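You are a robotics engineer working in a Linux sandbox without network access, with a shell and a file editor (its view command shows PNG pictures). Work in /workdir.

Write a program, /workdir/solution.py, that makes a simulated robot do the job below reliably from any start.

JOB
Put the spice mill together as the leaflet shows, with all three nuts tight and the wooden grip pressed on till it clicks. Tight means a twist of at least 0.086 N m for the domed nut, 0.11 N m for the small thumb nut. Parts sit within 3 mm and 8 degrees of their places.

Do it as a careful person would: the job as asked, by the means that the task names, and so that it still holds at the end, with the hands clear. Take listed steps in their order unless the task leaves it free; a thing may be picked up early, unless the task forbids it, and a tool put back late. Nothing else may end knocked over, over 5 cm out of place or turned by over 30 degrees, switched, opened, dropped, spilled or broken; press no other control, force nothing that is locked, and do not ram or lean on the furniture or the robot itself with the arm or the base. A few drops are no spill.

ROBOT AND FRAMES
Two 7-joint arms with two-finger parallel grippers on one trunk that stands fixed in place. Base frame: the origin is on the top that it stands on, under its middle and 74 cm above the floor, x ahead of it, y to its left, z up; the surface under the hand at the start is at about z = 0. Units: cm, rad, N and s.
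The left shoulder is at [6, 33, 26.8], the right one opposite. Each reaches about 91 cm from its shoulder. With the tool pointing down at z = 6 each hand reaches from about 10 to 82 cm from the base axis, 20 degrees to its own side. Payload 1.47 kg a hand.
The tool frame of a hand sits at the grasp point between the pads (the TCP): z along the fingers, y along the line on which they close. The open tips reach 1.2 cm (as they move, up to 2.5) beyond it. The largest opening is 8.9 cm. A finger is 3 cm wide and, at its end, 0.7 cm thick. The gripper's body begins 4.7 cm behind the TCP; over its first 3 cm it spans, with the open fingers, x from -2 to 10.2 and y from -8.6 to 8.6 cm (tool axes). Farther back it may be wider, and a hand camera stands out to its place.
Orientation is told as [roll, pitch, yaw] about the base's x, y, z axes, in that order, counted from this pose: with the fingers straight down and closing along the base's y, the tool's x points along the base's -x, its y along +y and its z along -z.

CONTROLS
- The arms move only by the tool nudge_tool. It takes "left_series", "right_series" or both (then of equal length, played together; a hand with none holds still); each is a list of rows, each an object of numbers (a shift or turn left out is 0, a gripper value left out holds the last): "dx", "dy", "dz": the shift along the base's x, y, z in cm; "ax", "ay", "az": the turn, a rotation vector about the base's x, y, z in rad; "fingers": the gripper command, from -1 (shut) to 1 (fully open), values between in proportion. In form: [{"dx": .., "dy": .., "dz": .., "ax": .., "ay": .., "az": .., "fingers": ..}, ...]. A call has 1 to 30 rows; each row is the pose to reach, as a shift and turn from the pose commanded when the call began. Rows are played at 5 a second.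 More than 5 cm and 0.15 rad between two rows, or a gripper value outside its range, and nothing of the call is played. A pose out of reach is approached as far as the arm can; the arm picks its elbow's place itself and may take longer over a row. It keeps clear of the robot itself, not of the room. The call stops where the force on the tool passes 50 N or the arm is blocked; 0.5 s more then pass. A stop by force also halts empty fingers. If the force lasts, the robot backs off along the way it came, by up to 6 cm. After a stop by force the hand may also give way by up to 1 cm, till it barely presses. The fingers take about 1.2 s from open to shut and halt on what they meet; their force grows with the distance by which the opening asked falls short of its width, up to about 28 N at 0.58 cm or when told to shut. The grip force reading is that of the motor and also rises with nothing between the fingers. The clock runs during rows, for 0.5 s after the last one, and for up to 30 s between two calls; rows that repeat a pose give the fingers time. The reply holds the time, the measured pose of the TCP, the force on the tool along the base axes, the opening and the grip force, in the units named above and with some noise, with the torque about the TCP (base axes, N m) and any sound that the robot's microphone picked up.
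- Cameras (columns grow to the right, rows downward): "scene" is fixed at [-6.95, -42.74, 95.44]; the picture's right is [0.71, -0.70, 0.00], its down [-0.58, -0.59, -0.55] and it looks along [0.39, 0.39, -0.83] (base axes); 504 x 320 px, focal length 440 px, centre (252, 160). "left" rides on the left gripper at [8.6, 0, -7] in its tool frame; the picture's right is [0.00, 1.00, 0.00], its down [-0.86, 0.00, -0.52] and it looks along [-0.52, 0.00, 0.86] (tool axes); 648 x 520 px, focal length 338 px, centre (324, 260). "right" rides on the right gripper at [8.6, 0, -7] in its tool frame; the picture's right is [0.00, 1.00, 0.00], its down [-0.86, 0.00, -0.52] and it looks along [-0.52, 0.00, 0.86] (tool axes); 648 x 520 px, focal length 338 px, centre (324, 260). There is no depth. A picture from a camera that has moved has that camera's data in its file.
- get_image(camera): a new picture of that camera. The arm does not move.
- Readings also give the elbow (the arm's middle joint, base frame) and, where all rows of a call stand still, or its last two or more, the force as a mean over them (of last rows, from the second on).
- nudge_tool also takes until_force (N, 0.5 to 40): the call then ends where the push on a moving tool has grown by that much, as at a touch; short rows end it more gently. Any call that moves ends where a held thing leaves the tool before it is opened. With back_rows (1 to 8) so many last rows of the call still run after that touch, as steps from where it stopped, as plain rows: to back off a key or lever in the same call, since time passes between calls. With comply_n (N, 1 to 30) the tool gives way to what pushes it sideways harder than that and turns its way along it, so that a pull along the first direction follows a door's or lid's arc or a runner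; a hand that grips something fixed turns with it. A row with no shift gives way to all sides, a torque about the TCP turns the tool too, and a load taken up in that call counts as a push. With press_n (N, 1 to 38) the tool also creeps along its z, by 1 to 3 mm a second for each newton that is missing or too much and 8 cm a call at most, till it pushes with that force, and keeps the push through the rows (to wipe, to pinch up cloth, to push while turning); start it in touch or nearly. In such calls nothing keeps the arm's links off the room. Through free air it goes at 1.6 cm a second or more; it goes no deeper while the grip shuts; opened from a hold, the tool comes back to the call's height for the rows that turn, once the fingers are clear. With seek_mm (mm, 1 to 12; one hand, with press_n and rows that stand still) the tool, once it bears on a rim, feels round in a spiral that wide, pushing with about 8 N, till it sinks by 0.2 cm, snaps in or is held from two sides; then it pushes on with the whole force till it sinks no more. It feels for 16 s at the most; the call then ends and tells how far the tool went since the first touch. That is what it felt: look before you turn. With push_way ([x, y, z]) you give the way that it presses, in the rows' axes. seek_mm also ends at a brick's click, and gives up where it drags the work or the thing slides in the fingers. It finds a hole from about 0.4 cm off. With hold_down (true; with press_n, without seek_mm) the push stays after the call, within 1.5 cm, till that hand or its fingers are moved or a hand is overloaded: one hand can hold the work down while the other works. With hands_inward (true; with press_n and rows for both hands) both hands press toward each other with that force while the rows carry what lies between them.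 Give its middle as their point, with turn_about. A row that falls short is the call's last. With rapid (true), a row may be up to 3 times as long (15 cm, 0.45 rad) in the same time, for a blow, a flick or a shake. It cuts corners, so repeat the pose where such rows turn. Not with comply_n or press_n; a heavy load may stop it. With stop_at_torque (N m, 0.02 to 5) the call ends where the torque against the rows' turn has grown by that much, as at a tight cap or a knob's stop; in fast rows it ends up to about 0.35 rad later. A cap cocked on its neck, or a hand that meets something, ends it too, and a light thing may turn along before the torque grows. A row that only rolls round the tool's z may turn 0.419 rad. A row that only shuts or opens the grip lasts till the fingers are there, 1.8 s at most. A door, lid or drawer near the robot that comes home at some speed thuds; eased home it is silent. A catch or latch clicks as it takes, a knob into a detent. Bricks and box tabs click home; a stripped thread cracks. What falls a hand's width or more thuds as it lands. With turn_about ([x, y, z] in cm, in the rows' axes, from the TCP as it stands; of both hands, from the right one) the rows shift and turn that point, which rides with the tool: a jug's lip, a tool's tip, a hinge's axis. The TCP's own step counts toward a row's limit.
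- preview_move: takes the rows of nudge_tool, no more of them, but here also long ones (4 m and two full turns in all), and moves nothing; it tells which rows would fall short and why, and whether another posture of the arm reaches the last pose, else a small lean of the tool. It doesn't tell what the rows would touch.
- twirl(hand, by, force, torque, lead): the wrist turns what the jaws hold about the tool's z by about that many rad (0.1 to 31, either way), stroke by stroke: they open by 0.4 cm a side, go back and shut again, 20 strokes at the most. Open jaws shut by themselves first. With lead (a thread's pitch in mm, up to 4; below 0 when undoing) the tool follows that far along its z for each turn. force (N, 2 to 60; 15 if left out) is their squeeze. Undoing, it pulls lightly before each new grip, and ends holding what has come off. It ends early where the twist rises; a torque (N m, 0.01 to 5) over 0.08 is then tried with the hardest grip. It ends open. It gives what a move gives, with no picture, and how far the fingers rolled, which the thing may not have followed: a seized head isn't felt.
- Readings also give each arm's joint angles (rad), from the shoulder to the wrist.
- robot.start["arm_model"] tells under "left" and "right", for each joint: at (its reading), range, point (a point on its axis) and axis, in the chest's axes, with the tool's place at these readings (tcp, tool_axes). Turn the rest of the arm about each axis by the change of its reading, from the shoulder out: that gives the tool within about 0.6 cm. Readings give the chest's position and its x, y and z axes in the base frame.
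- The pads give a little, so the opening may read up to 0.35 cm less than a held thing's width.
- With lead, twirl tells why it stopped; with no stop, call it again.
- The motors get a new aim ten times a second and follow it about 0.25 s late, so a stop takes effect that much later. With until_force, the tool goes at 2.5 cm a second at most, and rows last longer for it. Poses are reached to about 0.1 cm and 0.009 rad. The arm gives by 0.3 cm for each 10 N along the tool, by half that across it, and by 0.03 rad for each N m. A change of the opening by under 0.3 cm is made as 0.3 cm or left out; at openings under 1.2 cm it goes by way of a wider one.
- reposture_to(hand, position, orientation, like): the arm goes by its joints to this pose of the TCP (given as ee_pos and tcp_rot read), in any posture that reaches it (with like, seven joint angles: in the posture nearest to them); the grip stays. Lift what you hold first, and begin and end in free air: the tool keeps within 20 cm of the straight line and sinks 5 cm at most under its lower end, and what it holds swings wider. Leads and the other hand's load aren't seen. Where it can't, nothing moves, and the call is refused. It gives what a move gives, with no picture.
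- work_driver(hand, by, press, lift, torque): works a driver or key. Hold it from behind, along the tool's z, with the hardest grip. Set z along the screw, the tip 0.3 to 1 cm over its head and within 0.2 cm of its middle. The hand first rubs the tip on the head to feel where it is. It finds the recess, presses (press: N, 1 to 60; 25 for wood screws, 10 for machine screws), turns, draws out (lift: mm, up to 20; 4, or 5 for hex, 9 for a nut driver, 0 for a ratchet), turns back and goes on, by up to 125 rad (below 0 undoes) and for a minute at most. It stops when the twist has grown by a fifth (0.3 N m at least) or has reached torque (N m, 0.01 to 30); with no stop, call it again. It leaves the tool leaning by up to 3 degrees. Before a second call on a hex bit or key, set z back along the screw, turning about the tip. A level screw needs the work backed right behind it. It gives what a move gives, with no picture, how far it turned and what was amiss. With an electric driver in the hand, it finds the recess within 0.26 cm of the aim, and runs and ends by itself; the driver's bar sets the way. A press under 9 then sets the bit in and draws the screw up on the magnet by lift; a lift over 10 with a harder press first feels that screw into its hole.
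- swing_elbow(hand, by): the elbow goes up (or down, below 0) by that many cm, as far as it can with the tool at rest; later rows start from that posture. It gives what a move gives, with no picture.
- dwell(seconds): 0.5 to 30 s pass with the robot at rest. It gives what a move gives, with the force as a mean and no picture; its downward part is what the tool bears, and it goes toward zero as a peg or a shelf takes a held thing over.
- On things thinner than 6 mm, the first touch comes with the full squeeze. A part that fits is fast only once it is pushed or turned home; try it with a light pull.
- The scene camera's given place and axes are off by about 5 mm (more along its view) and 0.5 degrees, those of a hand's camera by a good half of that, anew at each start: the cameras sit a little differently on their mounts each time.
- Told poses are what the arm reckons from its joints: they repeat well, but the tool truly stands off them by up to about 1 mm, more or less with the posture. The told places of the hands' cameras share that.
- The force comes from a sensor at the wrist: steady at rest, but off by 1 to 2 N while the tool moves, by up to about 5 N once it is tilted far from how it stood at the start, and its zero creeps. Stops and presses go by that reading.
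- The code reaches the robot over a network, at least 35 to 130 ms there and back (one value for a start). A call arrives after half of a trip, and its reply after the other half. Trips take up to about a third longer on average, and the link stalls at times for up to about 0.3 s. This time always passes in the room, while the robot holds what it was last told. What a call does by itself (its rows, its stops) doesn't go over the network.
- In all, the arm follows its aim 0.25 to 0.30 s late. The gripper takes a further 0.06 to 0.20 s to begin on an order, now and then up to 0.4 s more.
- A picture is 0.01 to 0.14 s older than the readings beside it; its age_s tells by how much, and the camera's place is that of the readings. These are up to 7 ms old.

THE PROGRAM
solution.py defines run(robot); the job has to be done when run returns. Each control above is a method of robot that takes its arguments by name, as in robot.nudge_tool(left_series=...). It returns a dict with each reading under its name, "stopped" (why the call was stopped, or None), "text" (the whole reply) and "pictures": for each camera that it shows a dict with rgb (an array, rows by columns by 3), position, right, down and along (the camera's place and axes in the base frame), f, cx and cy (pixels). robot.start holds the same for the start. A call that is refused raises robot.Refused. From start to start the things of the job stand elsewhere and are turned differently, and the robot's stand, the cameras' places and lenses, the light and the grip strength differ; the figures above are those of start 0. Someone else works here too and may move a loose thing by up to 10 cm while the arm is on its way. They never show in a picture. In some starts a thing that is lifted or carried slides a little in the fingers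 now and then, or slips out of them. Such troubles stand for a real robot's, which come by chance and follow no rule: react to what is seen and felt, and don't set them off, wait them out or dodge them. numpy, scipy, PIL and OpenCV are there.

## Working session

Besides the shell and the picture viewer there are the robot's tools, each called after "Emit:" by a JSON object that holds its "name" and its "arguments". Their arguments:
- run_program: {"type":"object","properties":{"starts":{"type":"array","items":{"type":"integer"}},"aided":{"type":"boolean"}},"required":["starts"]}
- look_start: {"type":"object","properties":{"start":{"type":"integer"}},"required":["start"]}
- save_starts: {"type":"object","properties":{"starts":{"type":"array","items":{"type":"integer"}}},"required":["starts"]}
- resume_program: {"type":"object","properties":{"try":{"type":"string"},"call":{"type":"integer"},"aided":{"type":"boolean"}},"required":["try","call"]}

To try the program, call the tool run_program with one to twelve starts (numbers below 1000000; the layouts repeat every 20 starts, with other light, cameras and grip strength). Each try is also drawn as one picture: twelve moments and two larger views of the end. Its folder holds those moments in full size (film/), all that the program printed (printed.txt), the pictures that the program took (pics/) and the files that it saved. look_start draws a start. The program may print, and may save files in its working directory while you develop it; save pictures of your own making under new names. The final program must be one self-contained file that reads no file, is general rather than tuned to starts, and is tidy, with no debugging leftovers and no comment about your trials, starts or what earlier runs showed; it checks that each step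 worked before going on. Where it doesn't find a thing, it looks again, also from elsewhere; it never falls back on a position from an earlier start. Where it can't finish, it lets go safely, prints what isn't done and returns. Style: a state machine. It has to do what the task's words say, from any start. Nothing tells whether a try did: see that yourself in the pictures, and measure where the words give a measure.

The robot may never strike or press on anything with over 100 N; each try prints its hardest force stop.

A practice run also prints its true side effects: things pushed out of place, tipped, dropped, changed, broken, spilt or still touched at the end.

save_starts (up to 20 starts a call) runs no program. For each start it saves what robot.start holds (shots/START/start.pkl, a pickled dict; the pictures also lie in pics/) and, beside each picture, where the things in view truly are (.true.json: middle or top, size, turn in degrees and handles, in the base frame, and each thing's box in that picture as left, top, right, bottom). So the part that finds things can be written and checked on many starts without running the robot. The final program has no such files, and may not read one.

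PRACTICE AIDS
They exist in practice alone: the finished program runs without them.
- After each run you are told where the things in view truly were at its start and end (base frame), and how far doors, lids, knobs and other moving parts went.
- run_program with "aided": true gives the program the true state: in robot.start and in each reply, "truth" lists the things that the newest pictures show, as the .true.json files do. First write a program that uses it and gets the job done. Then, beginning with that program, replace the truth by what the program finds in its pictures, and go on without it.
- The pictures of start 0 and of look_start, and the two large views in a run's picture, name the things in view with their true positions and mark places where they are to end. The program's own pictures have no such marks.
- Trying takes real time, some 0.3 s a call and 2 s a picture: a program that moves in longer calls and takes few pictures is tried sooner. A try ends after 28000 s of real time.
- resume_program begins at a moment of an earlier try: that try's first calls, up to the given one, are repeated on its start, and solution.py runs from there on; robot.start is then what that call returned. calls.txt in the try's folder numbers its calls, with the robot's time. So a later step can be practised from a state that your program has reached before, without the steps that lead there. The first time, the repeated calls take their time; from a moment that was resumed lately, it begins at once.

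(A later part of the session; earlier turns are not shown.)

```bash
cd /workdir; cat dev/seg.sh; bash dev/seg.sh 029_start54 740 835 230 | head -150
```

```text
# seg.sh folder from to [width]
awk -v a=$2 -v b=$3 '{n=-1} /^    [0-9]/{n=$1} /^\[/{n=substr($1,2)} n>=0{cur=n+0} cur>=a&&cur<=b{print}' /workdir/runs/$1/log.txt | sed 's/stopped in row/row/; s/ (\(left\|right\) hand): the force on the tool change/ F/; s/until_force/uf/; s/stop_at_torque/sat/; s/^    //' | grep -v ' pic ' | cut -c1-${4:-150}
740 r 4  p 36.01,2.60,24.12 r 0.01,-0.00,-1.50 w 4.96 F 0.4,-0.3,-0.8 Tz 0.010
  => CHECK cpu 0.0 crank at [36.38 -1.44 17.35] tilt 0 yaw -86 | err [ 1.98 -0.24 -2.55] tilt 0 yaw -22
[740 1425s] CHECK crank
743 l reposture_to  p 20.08,55.01,31.99 r -0.00,-0.01,-2.15 w 0.00 F 1.4,-0.6,0.6 Tz -0.020
  => NEXT_PART cpu 0.7 crank at [36.27 -1.62 16.9 ] tilt 6 yaw -87 | err [ 0.07 -0.02  0.1 ] tilt 6 yaw 3
[743 1429s] NEXT_PART crank
  => FIND cpu 0.0
[743 1429s] FIND washer
744 r reposture_to  p 23.89,-12.69,21.96 r 0.00,-0.27,-2.09 w 4.96 F 0.5,-0.2,-1.2 Tz -0.010
745 r 6  p 23.92,-12.66,13.08 r 0.00,-0.28,-2.09 w 4.96 F 0.3,-0.2,-1.0 Tz 0.000
746 r 2  p 23.92,-12.66,13.08 r 0.00,-0.28,-2.09 w 0.47 F 0.1,-0.2,-1.0 Tz 0.010
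748 r 6  p 23.91,-12.68,22.01 r 0.00,-0.28,-2.09 w 0.47 F 0.4,-0.3,-1.1 Tz -0.010
749 r reposture_to  p 25.12,-16.04,21.97 r 0.00,-0.28,2.79 w 0.47 F 0.4,-0.6,-0.9 Tz -0.010
750 r 6  p 25.16,-16.04,13.11 r 0.00,-0.28,2.79 w 0.47 F 0.3,-0.5,-0.6 Tz 0.000
  => CHOOSE cpu 0.7 washer at [ 22.58 -15.02   1.94] tilt 0 yaw -121 | err [ 0.08 -0.02 -0.06] tilt 0 yaw 0
[751 1440s] CHOOSE washer
  => GRASP cpu 2.5 right seat True cost 1.3 x 0.0 lean -0.39 aside 0 depth 0.4 open 3.0 drop 0.00
[751 1440s] GRASP washer
752 r 4  p 25.17,-16.05,15.99 r 0.00,-0.28,2.79 w 0.47 F 0.3,0.2,-1.1 Tz 0.020
753 r reposture_to  p 22.79,-14.24,15.99 r 0.00,-0.39,-1.84 w 0.47 F 0.5,-0.4,-1.1 Tz -0.020
754 r 6  p 22.79,-14.27,7.93 r 0.00,-0.39,-1.84 w 0.47 F 0.4,0.2,-1.2 Tz 0.000
755 r 2  p 22.79,-14.27,7.93 r 0.00,-0.39,-1.84 w 3.01 F 0.4,0.1,-1.3 Tz -0.010
757 r 3  p 22.79,-14.27,7.93 r 0.00,-0.39,-1.84 w 3.01 F 0.4,0.2,-1.2 Tz -0.010
758 r 17 uf=4 p 22.78,-14.21,3.88 r 0.00,-0.40,-1.84 w 3.01 F 0.7,-0.4,-0.6 Tz -0.030
759 r 2  p 22.78,-14.21,3.88 r 0.00,-0.40,-1.84 w 2.11 F 0.5,-0.3,-0.6 Tz -0.020
760 r 11 uf=12 p 22.78,-14.16,7.39 r 0.00,-0.39,-1.84 w 2.11 F 0.7,-0.2,-1.2 Tz -0.030
  => CARRY cpu 0.1 washer at [ 22.56 -14.97   5.45] tilt 0 yaw -121 | err [0.06 0.03 3.45] tilt 0 yaw 0
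[760 1459s] CARRY washer
761 r 8  p 22.75,-14.18,21.98 r 0.00,-0.40,-1.84 w 2.11 F 0.4,-0.5,-1.1 Tz -0.010
762 r reposture_to  p 35.99,3.57,23.91 r 0.00,-0.39,-1.50 w 2.11 F 0.3,-0.6,-0.9 Tz 0.000
763 l 2  p 20.06,55.04,31.97 r -0.00,0.00,-2.15 w 0.00 F 1.1,-0.6,0.6 Tz -0.020
764 l reposture_to  p 45.68,19.60,29.89 r 0.00,-0.83,-2.09 w 0.00 F 1.1,-0.4,0.7 Tz -0.140
  => LINE_UP cpu 3.3 washer at [36.07  2.67 22.01] tilt 0 yaw -101 | err [ 0.07 -0.13  0.01] tilt 0 yaw 25
[766 1469s] LINE_UP washer
767 r 3  p 35.86,3.59,23.91 r -0.00,-0.40,-1.50 w 2.11 F 0.6,-0.2,-0.9 Tz -0.020
768 r 8 uf=3 p 35.92,3.60,20.85 r -0.00,-0.40,-1.50 w 2.11 F 0.7,-0.5,-1.2 Tz -0.020
771 r 3  p 35.92,3.59,20.84 r 0.00,-0.39,-1.50 w 2.11 F 0.2,-0.2,-1.1 Tz 0.010
  => INSERT cpu 0.9 washer at [36.03  2.74 18.93] tilt 0 yaw -101 | err [ 0.03 -0.16  0.03] tilt 1 yaw 25
[771 1476s] INSERT washer
772 r 13 uf=3 p 35.96,3.63,20.28 r 0.00,-0.39,-1.50 w 2.11 F 0.2,-0.6,-0.2 Tz 0.000 STOP row 7 Fd
773 r 14 press_n=1.9 p 35.92,3.60,20.27 r 0.00,-0.39,-1.50 w 2.11 F 0.3,-0.3,1.8 Tz 0.000
774 r 10 uf=3 p 35.95,3.63,20.28 r 0.00,-0.39,-1.50 w 2.11 F 0.1,-0.3,-0.4 Tz 0.000 STOP row 3 Fd
775 r 14 press_n=1.9 p 35.95,3.59,19.84 r 0.00,-0.39,-1.50 w 2.11 F 0.4,-0.2,1.6 Tz 0.000
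776 r 7 uf=3 p 35.98,3.61,19.75 r 0.00,-0.39,-1.50 w 2.11 F 0.6,-0.3,0.0 Tz -0.020 STOP row 3 Fd
777 r 14 press_n=1.9 p 35.92,3.54,19.76 r 0.00,-0.39,-1.50 w 2.11 F 0.5,-0.3,2.3 Tz -0.010
778 r 6 uf=3 p 35.94,3.57,19.75 r 0.00,-0.39,-1.50 w 2.11 F 0.3,-0.2,0.3 Tz 0.010 STOP row 3 Fd
779 r 14 press_n=1.9 p 35.95,3.55,19.75 r 0.00,-0.39,-1.50 w 2.11 F 0.2,-0.3,1.6 Tz 0.010
780 r 6 uf=3 p 35.96,3.59,19.75 r 0.00,-0.39,-1.50 w 2.11 F 0.5,-0.3,-0.2 Tz -0.010 STOP row 3 Fd
781 r 4  p 35.95,3.58,20.76 r 0.00,-0.39,-1.50 w 2.11 F 0.0,-1.1,-3.0 Tz -0.010
  => LINE_UP cpu 0.1 washer at [36.05  2.72 18.85] tilt 0 yaw -101 | err [ 0.05 -0.18 -0.05] tilt 1 yaw 25
[781 1497s] LINE_UP washer
782 r 3  p 35.86,3.60,20.81 r 0.00,-0.39,-1.50 w 2.11 F 0.2,-1.0,-2.7 Tz 0.000
783 r 1 uf=3 p 35.98,3.55,20.85 r 0.00,-0.39,-1.50 w 2.11 F -0.3,-0.7,-2.6 Tz 0.020
786 r 3  p 35.91,3.63,20.99 r 0.01,-0.40,-1.51 w 2.11 F 0.2,-0.6,1.6 Tz -0.020
  => INSERT cpu 2.9 washer at [36.    2.74 19.09] tilt 0 yaw -101 | err [-0.   -0.06  0.19] tilt 0 yaw 25
[786 1504s] INSERT washer
787 r 14 uf=3 p 35.90,3.59,19.94 r 0.00,-0.40,-1.51 w 2.11 F 0.3,-0.7,-3.1 Tz -0.010 STOP row 8 Fd
788 r 14 press_n=4.6 p 35.98,3.68,19.73 r 0.01,-0.40,-1.51 w 2.11 F -1.1,-2.7,6.1 Tz -0.020
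789 r 6 uf=3 p 35.98,3.69,19.73 r 0.01,-0.40,-1.51 w 2.11 F -0.4,-1.4,-0.5 Tz 0.000 STOP row 3 Fd
790 r 14 press_n=4.6 p 35.99,3.68,19.73 r 0.01,-0.40,-1.51 w 2.11 F -0.8,-2.1,4.9 Tz -0.030
791 r 6 uf=3 p 35.97,3.69,19.73 r 0.01,-0.40,-1.51 w 2.11 F 0.3,-1.2,-0.4 Tz -0.030 STOP row 3 Fd
792 r 14 press_n=4.6 p 35.94,3.68,19.72 r 0.01,-0.40,-1.51 w 2.17 F -0.1,-1.0,4.4 Tz 0.010
793 r 6 uf=3 p 35.94,3.69,19.72 r 0.01,-0.40,-1.51 w 2.17 F -0.1,-0.7,-0.4 Tz 0.000 STOP row 3 Fd
794 r 14 press_n=4.6 p 35.97,3.68,19.71 r 0.01,-0.40,-1.51 w 2.17 F -0.3,-1.7,4.6 Tz -0.010
795 r 6 uf=3 p 35.97,3.69,19.72 r 0.01,-0.40,-1.51 w 2.17 F -0.1,-0.9,-0.4 Tz 0.010 STOP row 3 Fd
796 r 4  p 35.92,3.59,20.95 r 0.01,-0.40,-1.51 w 2.17 F 0.6,-0.3,-1.8 Tz -0.020
  => TROUBLE the washer does not go in cpu 0.1 washer at [36.01  2.71 19.05] tilt 0 yaw -101 | err [ 0.01 -0.09  0.15] tilt 0 yaw 25
[796 1525s] RECOVER washer
  => CARRY cpu 0.0 washer at [36.01  2.71 19.05] tilt 0 yaw -101 | err [ 0.01 -0.09  0.15] tilt 0 yaw 25
[796 1525s] CARRY washer
797 l reposture_to  p 20.03,54.99,31.99 r 0.01,-0.00,-2.15 w 0.00 F 0.9,-0.5,0.7 Tz -0.010
798 r 5  p 35.88,3.63,28.03 r 0.01,-0.40,-1.51 w 2.17 F 0.7,-0.4,-1.6 Tz -0.020
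799 r reposture_to  p 35.99,3.56,28.04 r -0.00,-0.39,-1.50 w 2.17 F 0.7,-0.1,-1.9 Tz -0.020
800 r 4  p 35.88,3.67,23.77 r 0.01,-0.40,-1.51 w 2.17 F 0.5,-0.3,-2.2 Tz -0.010
801 l 2  p 20.04,54.99,31.99 r 0.01,-0.01,-2.15 w 0.00 F 1.0,-0.5,0.7 Tz -0.010
802 l reposture_to  p 39.98,24.91,20.39 r -3.11,1.47,-1.71 w 0.00 F 1.0,-0.6,0.9 Tz -0.160
  => LINE_UP cpu 4.5 washer at [35.99  2.83 21.92] tilt 0 yaw -101 | err [ 0.09 -0.07  0.02] tilt 0 yaw 26
[804 1539s] LINE_UP washer
805 r 3  p 35.92,3.63,23.81 r -0.00,-0.39,-1.50 w 2.17 F 0.3,-0.4,-1.9 Tz 0.000
806 r 8 uf=3 p 35.92,3.62,20.83 r -0.00,-0.39,-1.50 w 2.17 F 0.1,-0.4,-1.9 Tz 0.010 STOP row 8 Fd
809 r 3  p 35.90,3.64,20.88 r 0.01,-0.39,-1.51 w 2.17 F 0.4,0.0,-2.0 Tz -0.010
  => INSERT cpu 2.4 washer at [36.    2.77 18.97] tilt 0 yaw -101 | err [ 0.1  -0.13  0.07] tilt 0 yaw 26
[809 1549s] INSERT washer
810 r 14 uf=3 p 35.93,3.66,20.83 r 0.01,-0.40,-1.51 w 2.17 F 0.4,-0.3,-0.7 Tz 0.000 STOP row 3 Fd
811 r 14 press_n=1.5 p 35.86,3.62,20.82 r 0.01,-0.40,-1.51 w 2.17 F 0.5,-0.4,-0.2 Tz 0.000
812 r 13 uf=3 p 35.88,3.66,20.78 r 0.01,-0.39,-1.51 w 2.17 F 0.3,0.2,-1.7 Tz -0.010 STOP row 3 Fd
813 r 14 press_n=1.5 p 35.85,3.64,19.84 r 0.01,-0.39,-1.51 w 2.17 F 0.5,-0.6,-1.8 Tz -0.010
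814 r 7 uf=3 p 35.87,3.63,19.79 r 0.01,-0.40,-1.51 w 2.17 F 0.6,-0.4,-0.1 Tz -0.020 STOP row 3 Fd
815 r 14 press_n=1.5 p 35.90,3.64,19.80 r 0.01,-0.40,-1.51 w 2.17 F 0.4,-0.8,1.7 Tz 0.000
816 r 6 uf=3 p 35.93,3.64,19.72 r 0.01,-0.40,-1.51 w 2.17 F 0.4,-0.7,-0.9 Tz 0.000 STOP row 3 Fd
817 r 14 press_n=1.5 p 35.84,3.61,19.72 r 0.01,-0.40,-1.51 w 2.17 F 0.4,-0.2,0.0 Tz 0.000
818 r 6 uf=3 p 35.87,3.67,19.69 r 0.01,-0.40,-1.51 w 2.17 F 0.6,-0.4,-0.3 Tz -0.020 STOP row 3 Fd
819 r 4  p 35.86,3.63,20.90 r 0.01,-0.39,-1.51 w 2.17 F 0.6,-0.5,-1.9 Tz -0.020
  => LINE_UP cpu 0.1 washer at [35.96  2.76 18.99] tilt 0 yaw -101 | err [ 0.06 -0.14  0.09] tilt 0 yaw 26
[819 1570s] LINE_UP washer
820 r 3  p 35.86,3.62,20.89 r 0.01,-0.39,-1.51 w 2.17 F 0.7,-0.7,-2.0 Tz -0.020
821 r 1 uf=3 p 35.86,3.63,20.89 r 0.01,-0.39,-1.51 w 2.17 F 0.7,-0.5,-1.9 Tz -0.020
824 r 3  p 35.96,3.62,20.86 r -0.00,-0.39,-1.51 w 2.17 F 0.4,-1.0,-1.7 Tz -0.010
  => INSERT cpu 2.6 washer at [36.03  2.77 18.96] tilt 0 yaw -102 | err [ 0.13 -0.13 -0.04] tilt 0 yaw 26
[824 1576s] INSERT washer
825 r 14 uf=3 p 35.99,3.63,20.11 r -0.00,-0.39,-1.51 w 2.17 F 0.8,-0.2,-1.7 Tz -0.030 STOP row 8 Fd
826 r 14 press_n=1.5 p 35.97,3.57,19.71 r -0.00,-0.39,-1.51 w 2.17 F 0.4,-0.2,0.1 Tz 0.000
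827 r 6 uf=3 p 35.99,3.67,19.75 r -0.00,-0.39,-1.51 w 2.17 F 0.4,-0.5,-0.3 Tz -0.030 STOP row 3 Fd
828 r 14 press_n=1.5 p 36.01,3.60,19.73 r -0.01,-0.40,-1.51 w 2.17 F 0.7,-0.5,-0.4 Tz -0.030
829 r 6 uf=3 p 36.00,3.61,19.72 r -0.01,-0.40,-1.51 w 2.17 F 0.5,-0.6,-0.5 Tz -0.020 STOP row 3 Fd
830 r 14 press_n=1.5 p 35.99,3.63,19.73 r -0.00,-0.40,-1.51 w 2.17 F 0.3,-1.1,1.9 Tz -0.010
831 r 6 uf=3 p 35.98,3.65,19.72 r -0.01,-0.40,-1.51 w 2.17 F 0.3,-0.7,0.1 Tz -0.010 STOP row 3 Fd
832 r 14 press_n=1.5 p 35.97,3.59,19.78 r -0.00,-0.40,-1.51 w 2.17 F 0.6,-0.6,1.7 Tz -0.020
833 r 6 uf=3 p 35.98,3.62,19.73 r -0.01,-0.40,-1.51 w 2.17 F 0.3,-0.6,-0.7 Tz 0.000 STOP row 3 Fd
834 r 4  p 36.00,3.62,20.88 r -0.01,-0.40,-1.51 w 2.17 F 0.8,-0.6,-1.9 Tz -0.030
  => TROUBLE the washer does not go in cpu 0.1 washer at [36.06  2.76 18.99] tilt 0 yaw -102 | err [ 0.16 -0.14 -0.01] tilt 0 yaw 26
[834 1598s] RECOVER washer
  => CARRY cpu 0.1 washer at [36.06  2.76 18.99] tilt 0 yaw -102 | err [ 0.16 -0.14 -0.01] tilt 0 yaw 26
[834 1598s] CARRY washer
835 l reposture_to  p 19.97,55.03,31.98 r -0.00,-0.00,-2.15 w 0.00 F 1.0,-0.5,0.6 Tz -0.010
```

```bash
cd /workdir; cat src/debug.py; ls; ls runs 2>/dev/null | tail -8
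```

```text
# ================================================================ development harness
import os, pickle, time, traceback

cv2.setNumThreads(1)
RESUME = None
STOP_AFTER = None
TRUE = {'spice mill box': 'box', 'spice drawer': 'drawer', 'mill spindle': 'spindle', 'cone burr': 'cone', 'ring burr': 'ring',
        'red hopper': 'hopper', 'hopper cover': 'cover', 'spacer collar': 'collar', 'iron crank': 'crank', 'crank washer': 'washer',
        'small thumb nut': 'thumb nut', 'domed nut': 'domed nut', 'wooden crank grip': 'grip'}
SHAPE_NAME = {id(shape): name for name, shape in SHAPES.items()}


def pack(t):
    return SHAPE_NAME.get(id(t.shape)) or t.shape.solids[0].hi, t.R, t.t


def unpack(p):
    shape = SHAPES[p[0]] if isinstance(p[0], str) else Shape([Block(both(p[0][0]), both(p[0][1]), (0, p[0][2]))], gap=5)
    return Thing(shape, p[1], p[2])


def snapshot(job):
    b = job.bench
    return dict(things={n: pack(t) for n, t in b.things.items()}, boards=[pack(t) for t in b.boards], fitted=list(b.fitted),
                woods=b.woods, mistaken=[pack(t) for t in b.mistaken], mounts=[h.mount for h in job.rig.hands],
                reply={k: v for k, v in job.rig.reply.items() if k != 'pictures'})


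def restore(job, s):
    b = job.bench
    b.things.clear()
    b.things.update({n: unpack(p) for n, p in s['things'].items()})
    b.boards, b.fitted, b.woods, b.mistaken = [unpack(p) for p in s['boards']], list(s['fitted']), s['woods'], [unpack(p) for p in s['mistaken']]
    job.rig.reply = s['reply']
    for h, m in zip(job.rig.hands, s['mounts']):
        h.mount = m
        h.read()


class Recorder:
    def __init__(self, robot, n=0, start=None):
        self.robot, self.n, self.Refused, self.truth, self.clock = robot, n, robot.Refused, [], 0
        self.start = {**(start or {}), **robot.start}
        self.tape, self.log = open('tape.pkl', 'wb'), open('log.txt', 'w')
        self.keep('start', {}, self.start)

    def say(self, text):
        self.log.write(text + '\n')
        self.log.flush()

    def keep(self, control, arguments, reply):
        r = {k: v for k, v in reply.items() if k != 'pictures'}
        r['pictures'] = {s: {k: v for k, v in p.items() if k != 'rgb'} for s, p in reply.get('pictures', {}).items()}
        pickle.dump((self.n, control, arguments, r), self.tape)
        self.tape.flush()
        if control == 'get_image' and reply.get('truth'):
            self.truth = reply['truth']
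        self.clock = reply.get('clock', self.clock)

    def __getattr__(self, control):
        def call(**a):
            self.n += 1
            try:
                r = getattr(self.robot, control)(**a)
            except self.robot.Refused as e:
                self.keep(control, a, {'refused': str(e)})
                self.say(f'    {self.n} {control} REFUSED {e}')
                raise
            self.keep(control, a, r)
            if control == 'get_image':
                self.say(f"    {self.n} pic {a['camera']}")
            else:
                s = a.get('hand') or ('left' if 'left_series' in a else 'right')
                rows = a.get(s + '_series', [])
                o = ' '.join(f'{k}={v:.2g}' for k, v in a.items() if isinstance(v, (int, float)))
                f = lambda k, n=2: ','.join(f'{x:.{n}f}' for x in r[f'{s}_{k}'])
                self.say(f"    {self.n} {s[0]} {len(rows) or control} {o} p {f('ee_pos')} r {f('tcp_rot')} w {r[s + '_grip_width']:.2f} F {f('ft_force', 1)} Tz {r[s + '_ft_torque'][2]:.3f}"
                         + (f" STOP {r['stopped'][:60]}" if r['stopped'] else '') + (f" HEARD {r['heard']}" if r.get('heard') else ''))
            return r
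        return call


def compare(job, truth, name):
    thing = job.things.get(name)
    found = [t for t in truth if TRUE.get(t['name']) == KIND.get(name, name)]
    if thing is None:
        return f'{name}: unknown'
    text = f"{name} at {np.round(thing.middle, 2)} tilt {np.degrees(tilt(thing.R)):.0f} yaw {np.degrees(heading(thing.R)):.0f}"
    if found:
        t = min(found, key=lambda t: distance(t['centre'], thing.middle))
        text += f" | err {np.round(thing.middle - t['centre'], 2)} tilt {t['tilt']} yaw {t['yaw'] + 90:.0f}"
    return text


def instrument(job, rec):
    def wrapped(f, name):
        def g():
            if name == 'NEXT_PART':
                pickle.dump(snapshot(job), open(f'snap_{rec.n}.pkl', 'wb'))
                if STOP_AFTER in job.bench.fitted:
                    return State.FINISH
            t0, result = time.process_time(), 'TROUBLE'
            rec.say(f"[{rec.n} {rec.clock:.0f}s] {name} {job.step.name if job.step else ''}")
            try:
                result = f()
                return result
            except Trouble as e:
                result = f'TROUBLE {e}'
                raise
            finally:
                text = f"  => {getattr(result, 'name', result)} cpu {time.process_time() - t0:.1f}"
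                if name == 'CHOOSE' and job.plan:
                    p = job.plan
                    text += f" {p.hand.side} seat {p.to_seat} cost {p.cost:.1f} x {p.pinch.band.x} lean {p.pinch.lean:.2f} aside {p.pinch.aside} depth {p.pinch.depth} open {p.opening:.1f} drop {p.goal.drop:.2f}"
                elif name == 'SURVEY':
                    text += ''.join('\n     ' + compare(job, rec.truth, n) for n in ('box', *KIND))
                elif name != 'NEXT_PART':
                    text += ' ' + compare(job, rec.truth, job.step.name if job.step else 'box')
                rec.say(text)
        return g
    for state in State:
        if state is not State.FINISH:
            setattr(job, state.name.lower(), wrapped(getattr(job, state.name.lower()), state.name))


def run(robot):
    if RESUME:
        folder, n = RESUME
        rec = Recorder(robot, n, pickle.load(open('/workdir/shots/0/start.pkl', 'rb')))
    else:
        rec = Recorder(robot)
    job = Job(rec)
    instrument(job, rec)
    try:
        if RESUME:
            restore(job, pickle.load(open(f'/workdir/runs/{folder}/snap_{n}.pkl', 'rb')))
        job.run(State.NEXT_PART if RESUME else State.SURVEY)
    except Exception:
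        rec.say(traceback.format_exc())
        print(traceback.format_exc()[-600:])
dev
m1.png
m2.png
m3.png
old
pics
runs
shots
solution.py
src
start0
028_start34
028_start36
028_start37
028_start38
029_start40
029_start45
029_start47
029_start54
```

```bash
cd /workdir; bash dev/seg.sh 029_start40 856 1090 170 | grep -v reposture | head -190
```

```text
  => NEXT_PART cpu 1.6 domed nut at [38.4   3.91 18.43] tilt 0 yaw -39 | err [0.   0.31 0.03] tilt 1 yaw 135
[856 1688s] NEXT_PART domed nut
  => FIND cpu 0.0
[856 1688s] FIND grip
860 r 2  p 47.64,-35.44,13.11 r -0.00,-0.28,-3.14 w 0.41 F 0.9,2.1,0.6 Tz 0.090
  => CHOOSE cpu 1.7 grip at [ 44.24 -35.38   1.19] tilt 89 yaw 170 | err [ 0.04  0.12 -0.11] tilt 88 yaw -8
[865 1705s] CHOOSE grip
  => GRASP cpu 1.7 right seat False cost 1.0 x 0.0 lean -1.57 aside 0 depth 0.25 open 4.3 drop 0.00
[865 1705s] GRASP grip
867 r 2  p 44.18,-35.38,8.50 r -0.00,-0.03,2.96 w 4.28 F 1.0,1.8,0.7 Tz 0.010
869 r 3  p 44.17,-35.37,8.50 r 0.00,-0.02,2.97 w 4.28 F 1.3,1.6,0.4 Tz 0.010
870 r 21 uf=4 p 44.15,-35.34,3.41 r 0.00,-0.02,2.97 w 4.28 F 1.3,1.7,0.8 Tz 0.010
871 r 2  p 44.12,-35.37,3.41 r 0.01,-0.02,2.97 w 2.60 F 1.4,1.4,0.8 Tz 0.010
872 r 11 uf=12 p 44.12,-35.32,6.93 r 0.01,-0.02,2.97 w 2.60 F 1.3,1.9,0.4 Tz 0.010
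  => SET_DOWN cpu 0.1 grip at [ 44.23 -35.35   4.72] tilt 89 yaw -173 | err [0.03 0.15 3.42] tilt 88 yaw -8
[872 1722s] SET_DOWN grip
873 r 9  p 44.08,-35.34,21.99 r 0.01,-0.02,2.97 w 2.60 F 1.3,1.7,0.6 Tz 0.010
875 r 8  p 21.09,-4.19,8.47 r 0.00,0.00,-0.79 w 2.60 F 1.2,2.0,0.7 Tz 0.010
876 r 30 uf=2.5 p 21.18,-4.08,3.41 r 0.00,0.00,-0.79 w 2.60 F 1.1,1.6,1.2 Tz 0.010 STOP row 28 F
877 r 2  p 21.18,-4.08,3.41 r 0.00,0.00,-0.79 w 3.77 F 1.2,1.8,0.7 Tz 0.010
878 r 5  p 21.17,-4.07,8.40 r 0.00,0.00,-0.79 w 3.77 F 1.3,1.7,0.8 Tz 0.000
  => FIND cpu 0.1 grip at [21.   -4.    1.28] tilt 90 yaw -45 | err [-2.32e+01  3.15e+01 -2.00e-02] tilt 88 yaw -8
[878 1739s] FIND grip
880 r 2  p 22.64,-0.98,12.88 r -0.00,-0.28,-2.10 w 0.52 F 1.4,1.8,0.5 Tz -0.010
  => CHOOSE cpu 1.8 grip at [21.03 -3.94  1.22] tilt 86 yaw -45 | err [-0.07  0.06 -0.08] tilt 87 yaw 137
[885 1750s] CHOOSE grip
  => GRASP cpu 0.2 left seat True cost 0.6 x 0.0 lean 0.98 aside 0 depth 0.4 open 4.3 drop 0.00
[885 1750s] GRASP grip
890 l 8  p 21.86,-4.81,8.24 r 0.01,-0.52,2.35 w 3.44 F 0.7,0.9,0.7 Tz 0.140
891 l 2  p 21.86,-4.82,8.24 r 0.01,-0.52,2.35 w 4.24 F 0.5,0.6,0.5 Tz 0.110
893 l 3  p 21.83,-4.75,8.23 r 0.01,-0.53,2.35 w 4.24 F 0.4,0.5,0.6 Tz 0.100
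894 l 21 uf=4 p 21.85,-4.66,3.06 r 0.01,-0.53,2.35 w 4.24 F 0.5,0.6,0.7 Tz 0.110
895 l 2  p 21.85,-4.66,3.08 r 0.01,-0.53,2.35 w 2.56 F 0.3,0.6,0.6 Tz 0.100
896 l 11 uf=12 p 21.89,-4.68,6.62 r 0.01,-0.53,2.35 w 2.56 F 0.5,0.7,0.5 Tz 0.100
  => CARRY cpu 0.2 grip at [21.05 -3.85  4.79] tilt 87 yaw -49 | err [-0.05  0.15  3.49] tilt 87 yaw 137
[896 1775s] CARRY grip
897 l 9  p 21.88,-4.69,21.97 r 0.01,-0.53,2.35 w 2.56 F 0.4,0.6,0.4 Tz 0.110
899 r 2  p 20.00,-54.99,32.03 r 0.00,-0.00,2.15 w 0.00 F 1.2,1.4,0.7 Tz 0.000
  => LINE_UP cpu 1.5 grip at [39.58 -4.44 23.71] tilt 1 yaw -142 | err [-0.12  0.16 -0.09] tilt 2 yaw 83
[902 1787s] LINE_UP grip
903 l 3  p 41.04,-3.68,24.91 r 0.02,0.94,0.70 w 2.56 F 0.0,-0.7,-0.1 Tz -0.020
904 l 8 uf=3 p 41.04,-3.79,21.69 r 0.02,0.94,0.70 w 2.56 F 0.1,-0.7,0.0 Tz -0.020
907 l 3  p 40.94,-3.86,21.52 r 0.06,0.87,0.73 w 2.56 F 0.2,-0.7,-0.2 Tz -0.020
910 l 3  p 40.86,-3.91,21.47 r 0.04,0.84,0.72 w 2.56 F 0.1,-0.7,-0.2 Tz -0.020
  => INSERT cpu 4.7 grip at [39.5  -4.76 20.04] tilt 8 yaw -141 | err [-0.2   0.04 -0.16] tilt 7 yaw 84
[910 1798s] INSERT grip
911 l 19 uf=3 p 40.91,-3.93,20.68 r 0.04,0.85,0.72 w 2.56 F 0.1,-0.7,0.8 Tz 0.030 STOP row 8 Fd 
912 l 14 press_n=2.8 p 40.94,-3.92,20.66 r 0.04,0.85,0.72 w 2.56 F -0.1,-1.0,2.6 Tz 0.050
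913 l 13 uf=3 p 40.95,-3.90,20.66 r 0.04,0.85,0.72 w 2.56 F 0.3,-0.9,1.4 Tz 0.010 STOP row 3 Fd 
914 l 14 press_n=2.8 p 40.89,-3.91,20.63 r 0.04,0.84,0.72 w 2.56 F 0.1,-0.6,1.3 Tz -0.010
915 l 13 uf=3 p 40.90,-3.91,20.63 r 0.04,0.84,0.72 w 2.56 F 0.2,-0.6,1.1 Tz -0.020 STOP row 3 Fd 
916 l 14 press_n=2.8 p 40.95,-3.89,20.45 r 0.04,0.84,0.71 w 2.56 F 0.1,0.1,1.3 Tz -0.010
917 l 12 uf=3 p 40.94,-3.89,20.45 r 0.04,0.84,0.71 w 2.56 F -0.2,-0.2,0.8 Tz 0.020 STOP row 3 Fd 
918 l 14 press_n=2.8 p 40.93,-3.89,20.41 r 0.04,0.84,0.71 w 2.56 F -0.2,0.1,2.9 Tz -0.010
919 l 12 uf=3 p 40.96,-3.88,20.42 r 0.04,0.84,0.72 w 2.56 F 0.0,-0.3,1.1 Tz 0.010 STOP row 3 Fd 
920 l 4  p 40.85,-3.88,21.46 r 0.04,0.84,0.71 w 2.56 F -0.2,-0.5,-0.2 Tz 0.020
  => LINE_UP cpu 0.1 grip at [39.5  -4.73 20.02] tilt 8 yaw -141 | err [-0.2   0.07 -0.18] tilt 7 yaw 84
[920 1820s] LINE_UP grip
921 l 3  p 40.86,-3.88,21.45 r 0.04,0.85,0.71 w 2.56 F -0.1,-0.5,-0.1 Tz 0.010
922 l 1 uf=3 p 40.86,-3.88,21.45 r 0.04,0.85,0.71 w 2.56 F 0.1,-0.4,-0.2 Tz 0.000
925 l 3  p 41.17,-3.64,21.73 r 0.03,0.94,0.70 w 2.56 F 0.0,-0.6,0.0 Tz -0.010
928 l 3  p 41.07,-3.69,21.73 r 0.03,0.93,0.71 w 2.56 F -0.1,-0.6,0.1 Tz 0.000
  => INSERT cpu 2.9 grip at [39.63 -4.61 20.43] tilt 3 yaw -141 | err [-0.17  0.09 -0.07] tilt 1 yaw 84
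[928 1828s] INSERT grip
929 l 19 uf=3 p 41.07,-3.74,19.56 r 0.03,0.93,0.71 w 2.56 F 0.2,-0.4,1.2 Tz -0.010 STOP row 18 Fd
930 l 14 press_n=3.1 p 41.09,-3.73,19.54 r 0.03,0.93,0.71 w 2.56 F -0.2,-0.7,3.2 Tz 0.020
931 l 4 uf=3 p 41.13,-3.73,19.55 r 0.03,0.93,0.71 w 2.56 F -0.2,-0.4,1.6 Tz 0.020 STOP row 3 Fd 
932 l 14 press_n=3.1 p 41.10,-3.75,19.55 r 0.03,0.93,0.71 w 2.56 F 0.1,-0.3,1.5 Tz 0.010
933 l 4 uf=3 p 41.10,-3.75,19.55 r 0.03,0.93,0.71 w 2.56 F 0.0,-0.5,1.5 Tz -0.020 STOP row 3 Fd 
934 l 14 press_n=3.1 p 41.06,-3.72,19.54 r 0.03,0.93,0.71 w 2.56 F 0.2,-0.5,1.6 Tz 0.010
935 l 4 uf=3 p 41.06,-3.73,19.54 r 0.03,0.93,0.71 w 2.56 F 0.2,-0.5,1.4 Tz -0.010 STOP row 3 Fd 
936 l 14 press_n=3.1 p 41.06,-3.72,19.55 r 0.03,0.93,0.71 w 2.56 F 0.1,-0.3,1.4 Tz 0.010
937 l 4 uf=3 p 41.06,-3.73,19.54 r 0.03,0.93,0.71 w 2.56 F 0.0,-0.3,1.2 Tz 0.000 STOP row 3 Fd 
938 l 5  p 41.04,-3.73,21.75 r 0.03,0.93,0.71 w 2.56 F 0.0,-0.7,0.1 Tz -0.020
  => TROUBLE the grip does not go in cpu 0.1 grip at [39.6  -4.66 20.45] tilt 3 yaw -141 | err [-0.2   0.04 -0.05] tilt 1 yaw 84
[938 1853s] RECOVER grip
  => CARRY cpu 0.1 grip at [39.6  -4.66 20.45] tilt 3 yaw -141 | err [-0.2   0.04 -0.05] tilt 1 yaw 84
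[938 1853s] CARRY grip
940 l 5  p 41.07,-3.72,28.00 r 0.03,0.93,0.71 w 2.56 F 0.0,-0.5,0.0 Tz 0.000
942 l 4  p 41.15,-3.67,24.79 r 0.03,0.93,0.71 w 2.56 F 0.1,-0.5,0.0 Tz 0.000
943 r 2  p 20.02,-54.94,31.99 r 0.00,-0.00,2.15 w 0.00 F 1.4,1.2,0.9 Tz 0.000
  => LINE_UP cpu 1.4 grip at [40.02 -4.65 23.49] tilt 3 yaw -141 | err [ 0.12  0.05 -0.11] tilt 1 yaw 85
[947 1866s] LINE_UP grip
948 l 3  p 40.99,-3.68,24.74 r 0.04,0.98,0.71 w 2.56 F 0.0,-0.7,0.1 Tz -0.010
949 l 8 uf=3 p 41.03,-3.68,21.68 r 0.05,0.98,0.72 w 2.56 F 0.1,-0.7,0.0 Tz -0.020
952 l 3  p 41.08,-3.62,21.65 r 0.04,0.99,0.71 w 2.56 F 0.2,-0.8,0.3 Tz -0.030
  => INSERT cpu 0.6 grip at [39.86 -4.6  20.49] tilt 2 yaw -141 | err [ 0.26  0.1  -0.11] tilt 3 yaw 84
[952 1872s] INSERT grip
953 l 19 uf=3 p 41.07,-3.64,19.73 r 0.05,0.99,0.72 w 2.56 F 0.0,-0.8,0.7 Tz -0.020 STOP row 16 Fd
954 l 14 press_n=3.3 p 41.08,-3.65,19.47 r 0.04,0.99,0.71 w 2.56 F 0.0,-1.7,3.1 Tz -0.040
955 l 4 uf=3 p 41.10,-3.65,19.47 r 0.04,0.99,0.71 w 2.56 F 0.1,-1.1,1.8 Tz -0.020 STOP row 3 Fd 
956 l 14 press_n=3.3 p 41.07,-3.65,19.46 r 0.04,0.99,0.71 w 2.56 F 0.6,-2.8,3.3 Tz -0.010
957 l 4 uf=3 p 41.06,-3.67,19.46 r 0.04,0.99,0.71 w 2.56 F 0.1,-1.5,1.9 Tz -0.030 STOP row 3 Fd 
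958 l 14 press_n=3.3 p 41.08,-3.65,19.46 r 0.04,0.99,0.71 w 2.56 F 0.8,-1.9,1.9 Tz -0.040
959 l 4 uf=3 p 41.05,-3.66,19.46 r 0.03,1.00,0.70 w 2.56 F 0.5,-1.6,1.3 Tz -0.030 STOP row 3 Fd 
960 l 14 press_n=3.3 p 41.04,-3.66,19.45 r 0.03,1.00,0.70 w 2.56 F 0.5,-2.4,3.2 Tz 0.020
961 l 4 uf=3 p 41.06,-3.66,19.45 r 0.03,1.00,0.70 w 2.56 F 0.5,-1.2,1.6 Tz -0.010 STOP row 3 Fd 
962 l 5  p 41.04,-3.62,21.61 r 0.03,0.99,0.70 w 2.56 F 0.2,-1.0,0.0 Tz -0.050
  => LINE_UP cpu 0.1 grip at [39.83 -4.61 20.45] tilt 1 yaw -141 | err [ 0.23  0.09 -0.15] tilt 3 yaw 84
[962 1897s] LINE_UP grip
963 l 3  p 41.14,-3.57,21.62 r 0.05,0.99,0.73 w 2.56 F 0.4,-1.0,0.1 Tz -0.070
964 l 1 uf=3 p 41.05,-3.62,21.61 r 0.05,0.99,0.73 w 2.56 F 0.3,-0.8,0.3 Tz -0.040
967 l 3  p 41.07,-3.63,21.69 r 0.07,1.01,0.72 w 2.56 F 0.2,-0.7,0.3 Tz -0.020
  => INSERT cpu 0.8 grip at [39.79 -4.62 20.53] tilt 2 yaw -142 | err [0.09 0.08 0.03] tilt 2 yaw 84
[967 1901s] INSERT grip
968 l 19 uf=3 p 41.06,-3.67,20.90 r 0.07,1.01,0.72 w 2.56 F 0.0,-1.0,0.7 Tz -0.010 STOP row 8 Fd 
969 l 14 press_n=3.3 p 41.04,-3.65,19.81 r 0.07,1.01,0.72 w 2.56 F 0.2,-1.2,0.5 Tz -0.050
970 l 7 uf=3 p 41.08,-3.70,19.45 r 0.07,1.01,0.72 w 2.56 F 0.2,-1.0,1.2 Tz -0.030 STOP row 6 Fd 
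971 l 14 press_n=3.3 p 41.07,-3.68,19.44 r 0.07,1.01,0.72 w 2.56 F 0.3,-1.7,1.9 Tz 0.030
972 l 4 uf=3 p 41.09,-3.69,19.43 r 0.07,1.01,0.72 w 2.56 F 0.0,-1.2,2.0 Tz -0.030 STOP row 3 Fd 
973 l 14 press_n=3.3 p 41.04,-3.69,19.41 r 0.06,1.01,0.72 w 2.56 F 0.7,-1.8,3.4 Tz -0.030
974 l 4 uf=3 p 41.07,-3.71,19.42 r 0.07,1.01,0.72 w 2.56 F 0.0,-0.9,2.1 Tz -0.020 STOP row 3 Fd 
975 l 14 press_n=3.3 p 41.08,-3.70,19.42 r 0.07,1.01,0.73 w 2.56 F 0.2,-1.3,1.7 Tz -0.040
976 l 4 uf=3 p 41.05,-3.69,19.42 r 0.07,1.01,0.73 w 2.56 F 0.5,-1.0,1.6 Tz -0.030 STOP row 3 Fd 
977 l 5  p 41.09,-3.64,21.64 r 0.07,1.01,0.73 w 2.56 F 0.2,-0.9,0.1 Tz -0.060
  => TROUBLE the grip does not go in cpu 0.1 grip at [39.81 -4.63 20.48] tilt 2 yaw -142 | err [ 0.11  0.07 -0.02] tilt 2 yaw 84
[977 1924s] RECOVER grip
  => CARRY cpu 0.1 grip at [39.81 -4.63 20.48] tilt 2 yaw -142 | err [ 0.11  0.07 -0.02] tilt 2 yaw 84
[977 1924s] CARRY grip
980 l 5  p 41.05,-3.64,28.04 r 0.07,1.01,0.73 w 2.56 F 0.2,-0.8,0.3 Tz -0.040
982 l 4  p 41.06,-3.63,24.57 r 0.06,1.02,0.73 w 2.56 F 0.0,-0.7,0.1 Tz -0.030
983 r 2  p 20.06,-55.08,32.00 r 0.00,-0.00,2.15 w 0.00 F 1.6,1.0,0.9 Tz -0.010
  => LINE_UP cpu 1.7 grip at [39.84 -4.58 23.41] tilt 2 yaw -141 | err [ 0.14  0.12 -0.09] tilt 2 yaw 84
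[987 1938s] LINE_UP grip
988 l 3  p 40.87,-3.68,24.61 r 0.02,0.97,0.69 w 2.56 F -0.1,-0.8,0.0 Tz -0.030
989 l 8 uf=3 p 40.76,-3.84,21.71 r 0.03,0.97,0.69 w 2.56 F 0.0,-0.7,0.1 Tz -0.020
992 l 3  p 40.86,-3.72,21.70 r 0.02,0.96,0.70 w 2.56 F 0.0,-0.6,0.1 Tz 0.000
  => INSERT cpu 0.7 grip at [39.69 -4.65 20.36] tilt 2 yaw -141 | err [ 0.29  0.25 -0.24] tilt 2 yaw 84
[992 1945s] INSERT grip
993 l 19 uf=3 p 40.92,-3.74,19.50 r 0.02,0.96,0.70 w 2.56 F 0.0,-0.4,1.4 Tz 0.020 STOP row 18 Fd
994 l 14 press_n=3.1 p 40.91,-3.77,19.48 r 0.02,0.96,0.70 w 2.56 F -0.2,-0.1,3.2 Tz -0.030
995 l 4 uf=3 p 40.93,-3.77,19.48 r 0.03,0.96,0.70 w 2.56 F 0.1,-0.2,2.3 Tz -0.040 STOP row 4 Fd 
996 l 14 press_n=3.1 p 40.91,-3.77,19.48 r 0.02,0.96,0.70 w 2.56 F -0.3,0.1,3.0 Tz -0.020
997 l 4 uf=3 p 40.92,-3.77,19.49 r 0.03,0.96,0.70 w 2.56 F 0.1,-0.3,1.8 Tz -0.030 STOP row 3 Fd 
998 l 14 press_n=3.1 p 40.97,-3.76,19.49 r 0.02,0.96,0.70 w 2.56 F 0.2,-0.1,1.7 Tz -0.030
999 l 4 uf=3 p 40.96,-3.76,19.49 r 0.03,0.96,0.70 w 2.56 F 0.2,-0.4,1.5 Tz -0.030 STOP row 3 Fd 
1000 l 14 press_n=3.1 p 40.92,-3.77,19.47 r 0.02,0.96,0.70 w 2.56 F -0.1,-0.1,3.1 Tz -0.020
1001 l 4 uf=3 p 40.93,-3.77,19.48 r 0.02,0.96,0.70 w 2.56 F -0.1,-0.4,1.9 Tz -0.020 STOP row 3 Fd 
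1002 l 5  p 40.90,-3.75,21.71 r 0.02,0.96,0.70 w 2.56 F 0.1,-0.7,0.2 Tz -0.040
  => LINE_UP cpu 0.1 grip at [39.73 -4.68 20.37] tilt 2 yaw -141 | err [ 0.33  0.22 -0.23] tilt 2 yaw 84
[1002 1969s] LINE_UP grip
1003 l 3  p 40.91,-3.75,21.68 r 0.02,0.97,0.69 w 2.56 F 0.2,-0.8,0.2 Tz -0.060
1004 l 1 uf=3 p 40.83,-3.84,21.68 r 0.02,0.97,0.69 w 2.56 F 0.2,-0.7,-0.1 Tz -0.040
1007 l 3  p 40.85,-3.65,21.69 r 0.02,0.97,0.69 w 2.56 F 0.0,-0.8,0.1 Tz -0.030
  => INSERT cpu 0.6 grip at [39.64 -4.6  20.36] tilt 2 yaw -141 | err [ 0.14  0.3  -0.24] tilt 2 yaw 84
[1007 1973s] INSERT grip
1008 l 19 uf=3 p 40.90,-3.74,20.95 r 0.02,0.97,0.69 w 2.56 F 0.2,-0.7,0.3 Tz -0.030 STOP row 7 Fd 
1009 l 14 press_n=3.1 p 40.85,-3.74,19.47 r 0.02,0.97,0.69 w 2.56 F 0.2,-0.8,2.6 Tz 0.030
1010 l 4 uf=3 p 40.89,-3.72,19.47 r 0.03,0.97,0.69 w 2.56 F 0.1,-0.7,2.0 Tz 0.000 STOP row 3 Fd 
1011 l 14 press_n=3.1 p 40.87,-3.72,19.47 r 0.02,0.97,0.69 w 2.56 F 0.4,-1.2,2.1 Tz 0.010
1012 l 4 uf=3 p 40.87,-3.72,19.47 r 0.03,0.97,0.69 w 2.56 F 0.3,-1.0,1.6 Tz -0.040 STOP row 3 Fd 
1013 l 14 press_n=3.1 p 40.88,-3.73,19.48 r 0.02,0.97,0.69 w 2.56 F 0.3,-1.1,1.7 Tz -0.010
1014 l 4 uf=3 p 40.90,-3.72,19.47 r 0.03,0.97,0.69 w 2.56 F 0.2,-0.8,1.9 Tz -0.030 STOP row 3 Fd 
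1015 l 14 press_n=3.1 p 40.87,-3.76,19.47 r 0.03,0.97,0.69 w 2.56 F 0.3,-0.4,1.6 Tz -0.020
1016 l 4 uf=3 p 40.86,-3.78,19.47 r 0.03,0.97,0.69 w 2.56 F 0.2,-0.5,1.6 Tz -0.030 STOP row 3 Fd 
1017 l 5  p 40.88,-3.70,21.66 r 0.02,0.97,0.69 w 2.56 F 0.0,-0.6,0.0 Tz -0.010
  => TROUBLE the grip does not go in cpu 0.1 grip at [39.67 -4.65 20.33] tilt 2 yaw -141 | err [ 0.17  0.25 -0.27] tilt 2 yaw 84
[1017 1995s] RECOVER grip
  => SET_DOWN cpu 0.2 grip at [39.67 -4.65 20.33] tilt 2 yaw -141 | err [ 0.17  0.25 -0.27] tilt 2 yaw 84
[1017 1995s] SET_DOWN grip
1020 l 5  p 40.82,-3.69,28.07 r 0.02,0.97,0.69 w 2.56 F 0.3,-0.8,0.2 Tz -0.050
1022 l 10  p 22.15,19.13,8.77 r 0.00,1.00,0.78 w 2.56 F -0.1,-0.6,0.2 Tz 0.000
1023 l 30 uf=2.5 p 22.18,19.08,3.63 r 0.00,1.00,0.78 w 2.56 F 0.4,-0.3,1.2 Tz 0.020 STOP row 29 Fd
1024 l 2  p 22.18,19.08,3.62 r 0.00,1.00,0.78 w 3.77 F -0.2,-0.6,0.4 Tz 0.020
1025 l 5  p 22.12,19.14,8.62 r 0.00,1.00,0.78 w 3.77 F 0.1,-0.8,0.4 Tz -0.030
  => FIND cpu 0.1 grip at [21.   18.    2.55] tilt 0 yaw -135 | err [-18.5   22.9  -18.05] tilt 2 yaw 84
[1025 2016s] FIND grip
1026 l 5  p 22.12,19.11,15.99 r 0.00,1.00,0.78 w 3.77 F 0.0,-0.7,0.4 Tz -0.010
1028 l 3  p 22.77,15.11,14.13 r 0.01,-0.28,2.09 w 3.77 F 0.1,0.4,1.1 Tz 0.070
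1029 l 2  p 22.77,15.11,14.13 r 0.01,-0.28,2.09 w 0.52 F 0.0,0.3,0.9 Tz 0.060
  => CHOOSE cpu 1.0 grip at [20.94 17.96  2.55] tilt 0 yaw -41 | err [ 0.04  0.06 -0.05] tilt 0 yaw 90
[1032 2026s] CHOOSE grip
  => GRASP cpu 4.0 left seat True cost 0.7 x 0.0 lean -0.39 aside 0 depth 0.6 open 4.3 drop 0.00
[1032 2026s] GRASP grip
1034 l 2  p 21.35,17.33,10.06 r 0.00,-0.39,2.17 w 4.33 F 0.4,0.4,1.0 Tz 0.070
1036 l 3  p 21.33,17.47,10.14 r 0.00,-0.39,2.17 w 4.33 F 0.5,0.2,0.7 Tz 0.070
1037 l 23 uf=4 p 21.36,17.47,4.43 r 0.00,-0.39,2.18 w 4.33 F 0.1,0.4,1.2 Tz 0.070
1038 l 2  p 21.36,17.47,4.44 r 0.00,-0.39,2.18 w 2.60 F 0.3,0.5,1.2 Tz 0.070
1039 l 11 uf=12 p 21.34,17.42,7.99 r 0.00,-0.39,2.18 w 2.60 F 0.2,0.6,0.7 Tz 0.080
  => CARRY cpu 0.1 grip at [20.94 18.    6.09] tilt 0 yaw -40 | err [0.04 0.1  3.49] tilt 0 yaw 90
[1039 2045s] CARRY grip
1040 l 8  p 21.32,17.44,22.00 r 0.00,-0.39,2.18 w 2.60 F 0.1,0.5,0.8 Tz 0.060
1042 r 2  p 20.02,-54.94,32.01 r 0.00,0.00,2.15 w 0.00 F 1.6,0.8,1.0 Tz 0.000
  => LINE_UP cpu 1.5 grip at [39.64 -4.59 23.43] tilt 2 yaw 23 | err [-0.16  0.11  0.03] tilt 2 yaw 153
[1046 2056s] LINE_UP grip
1047 l 3  p 39.98,-4.77,25.23 r -0.02,-0.36,-3.00 w 2.60 F -0.1,-0.1,0.6 Tz 0.050
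1048 l 7 uf=3 p 39.91,-4.85,22.50 r -0.02,-0.36,-3.00 w 2.60 F 0.1,0.1,0.4 Tz 0.050
1051 l 3  p 40.03,-4.77,22.51 r -0.02,-0.37,-3.01 w 2.60 F -0.1,0.1,0.7 Tz 0.060
  => INSERT cpu 0.7 grip at [39.3  -4.7  20.66] tilt 2 yaw 22 | err [-0.1   0.2   0.06] tilt 2 yaw 152
[1051 2063s] INSERT grip
```

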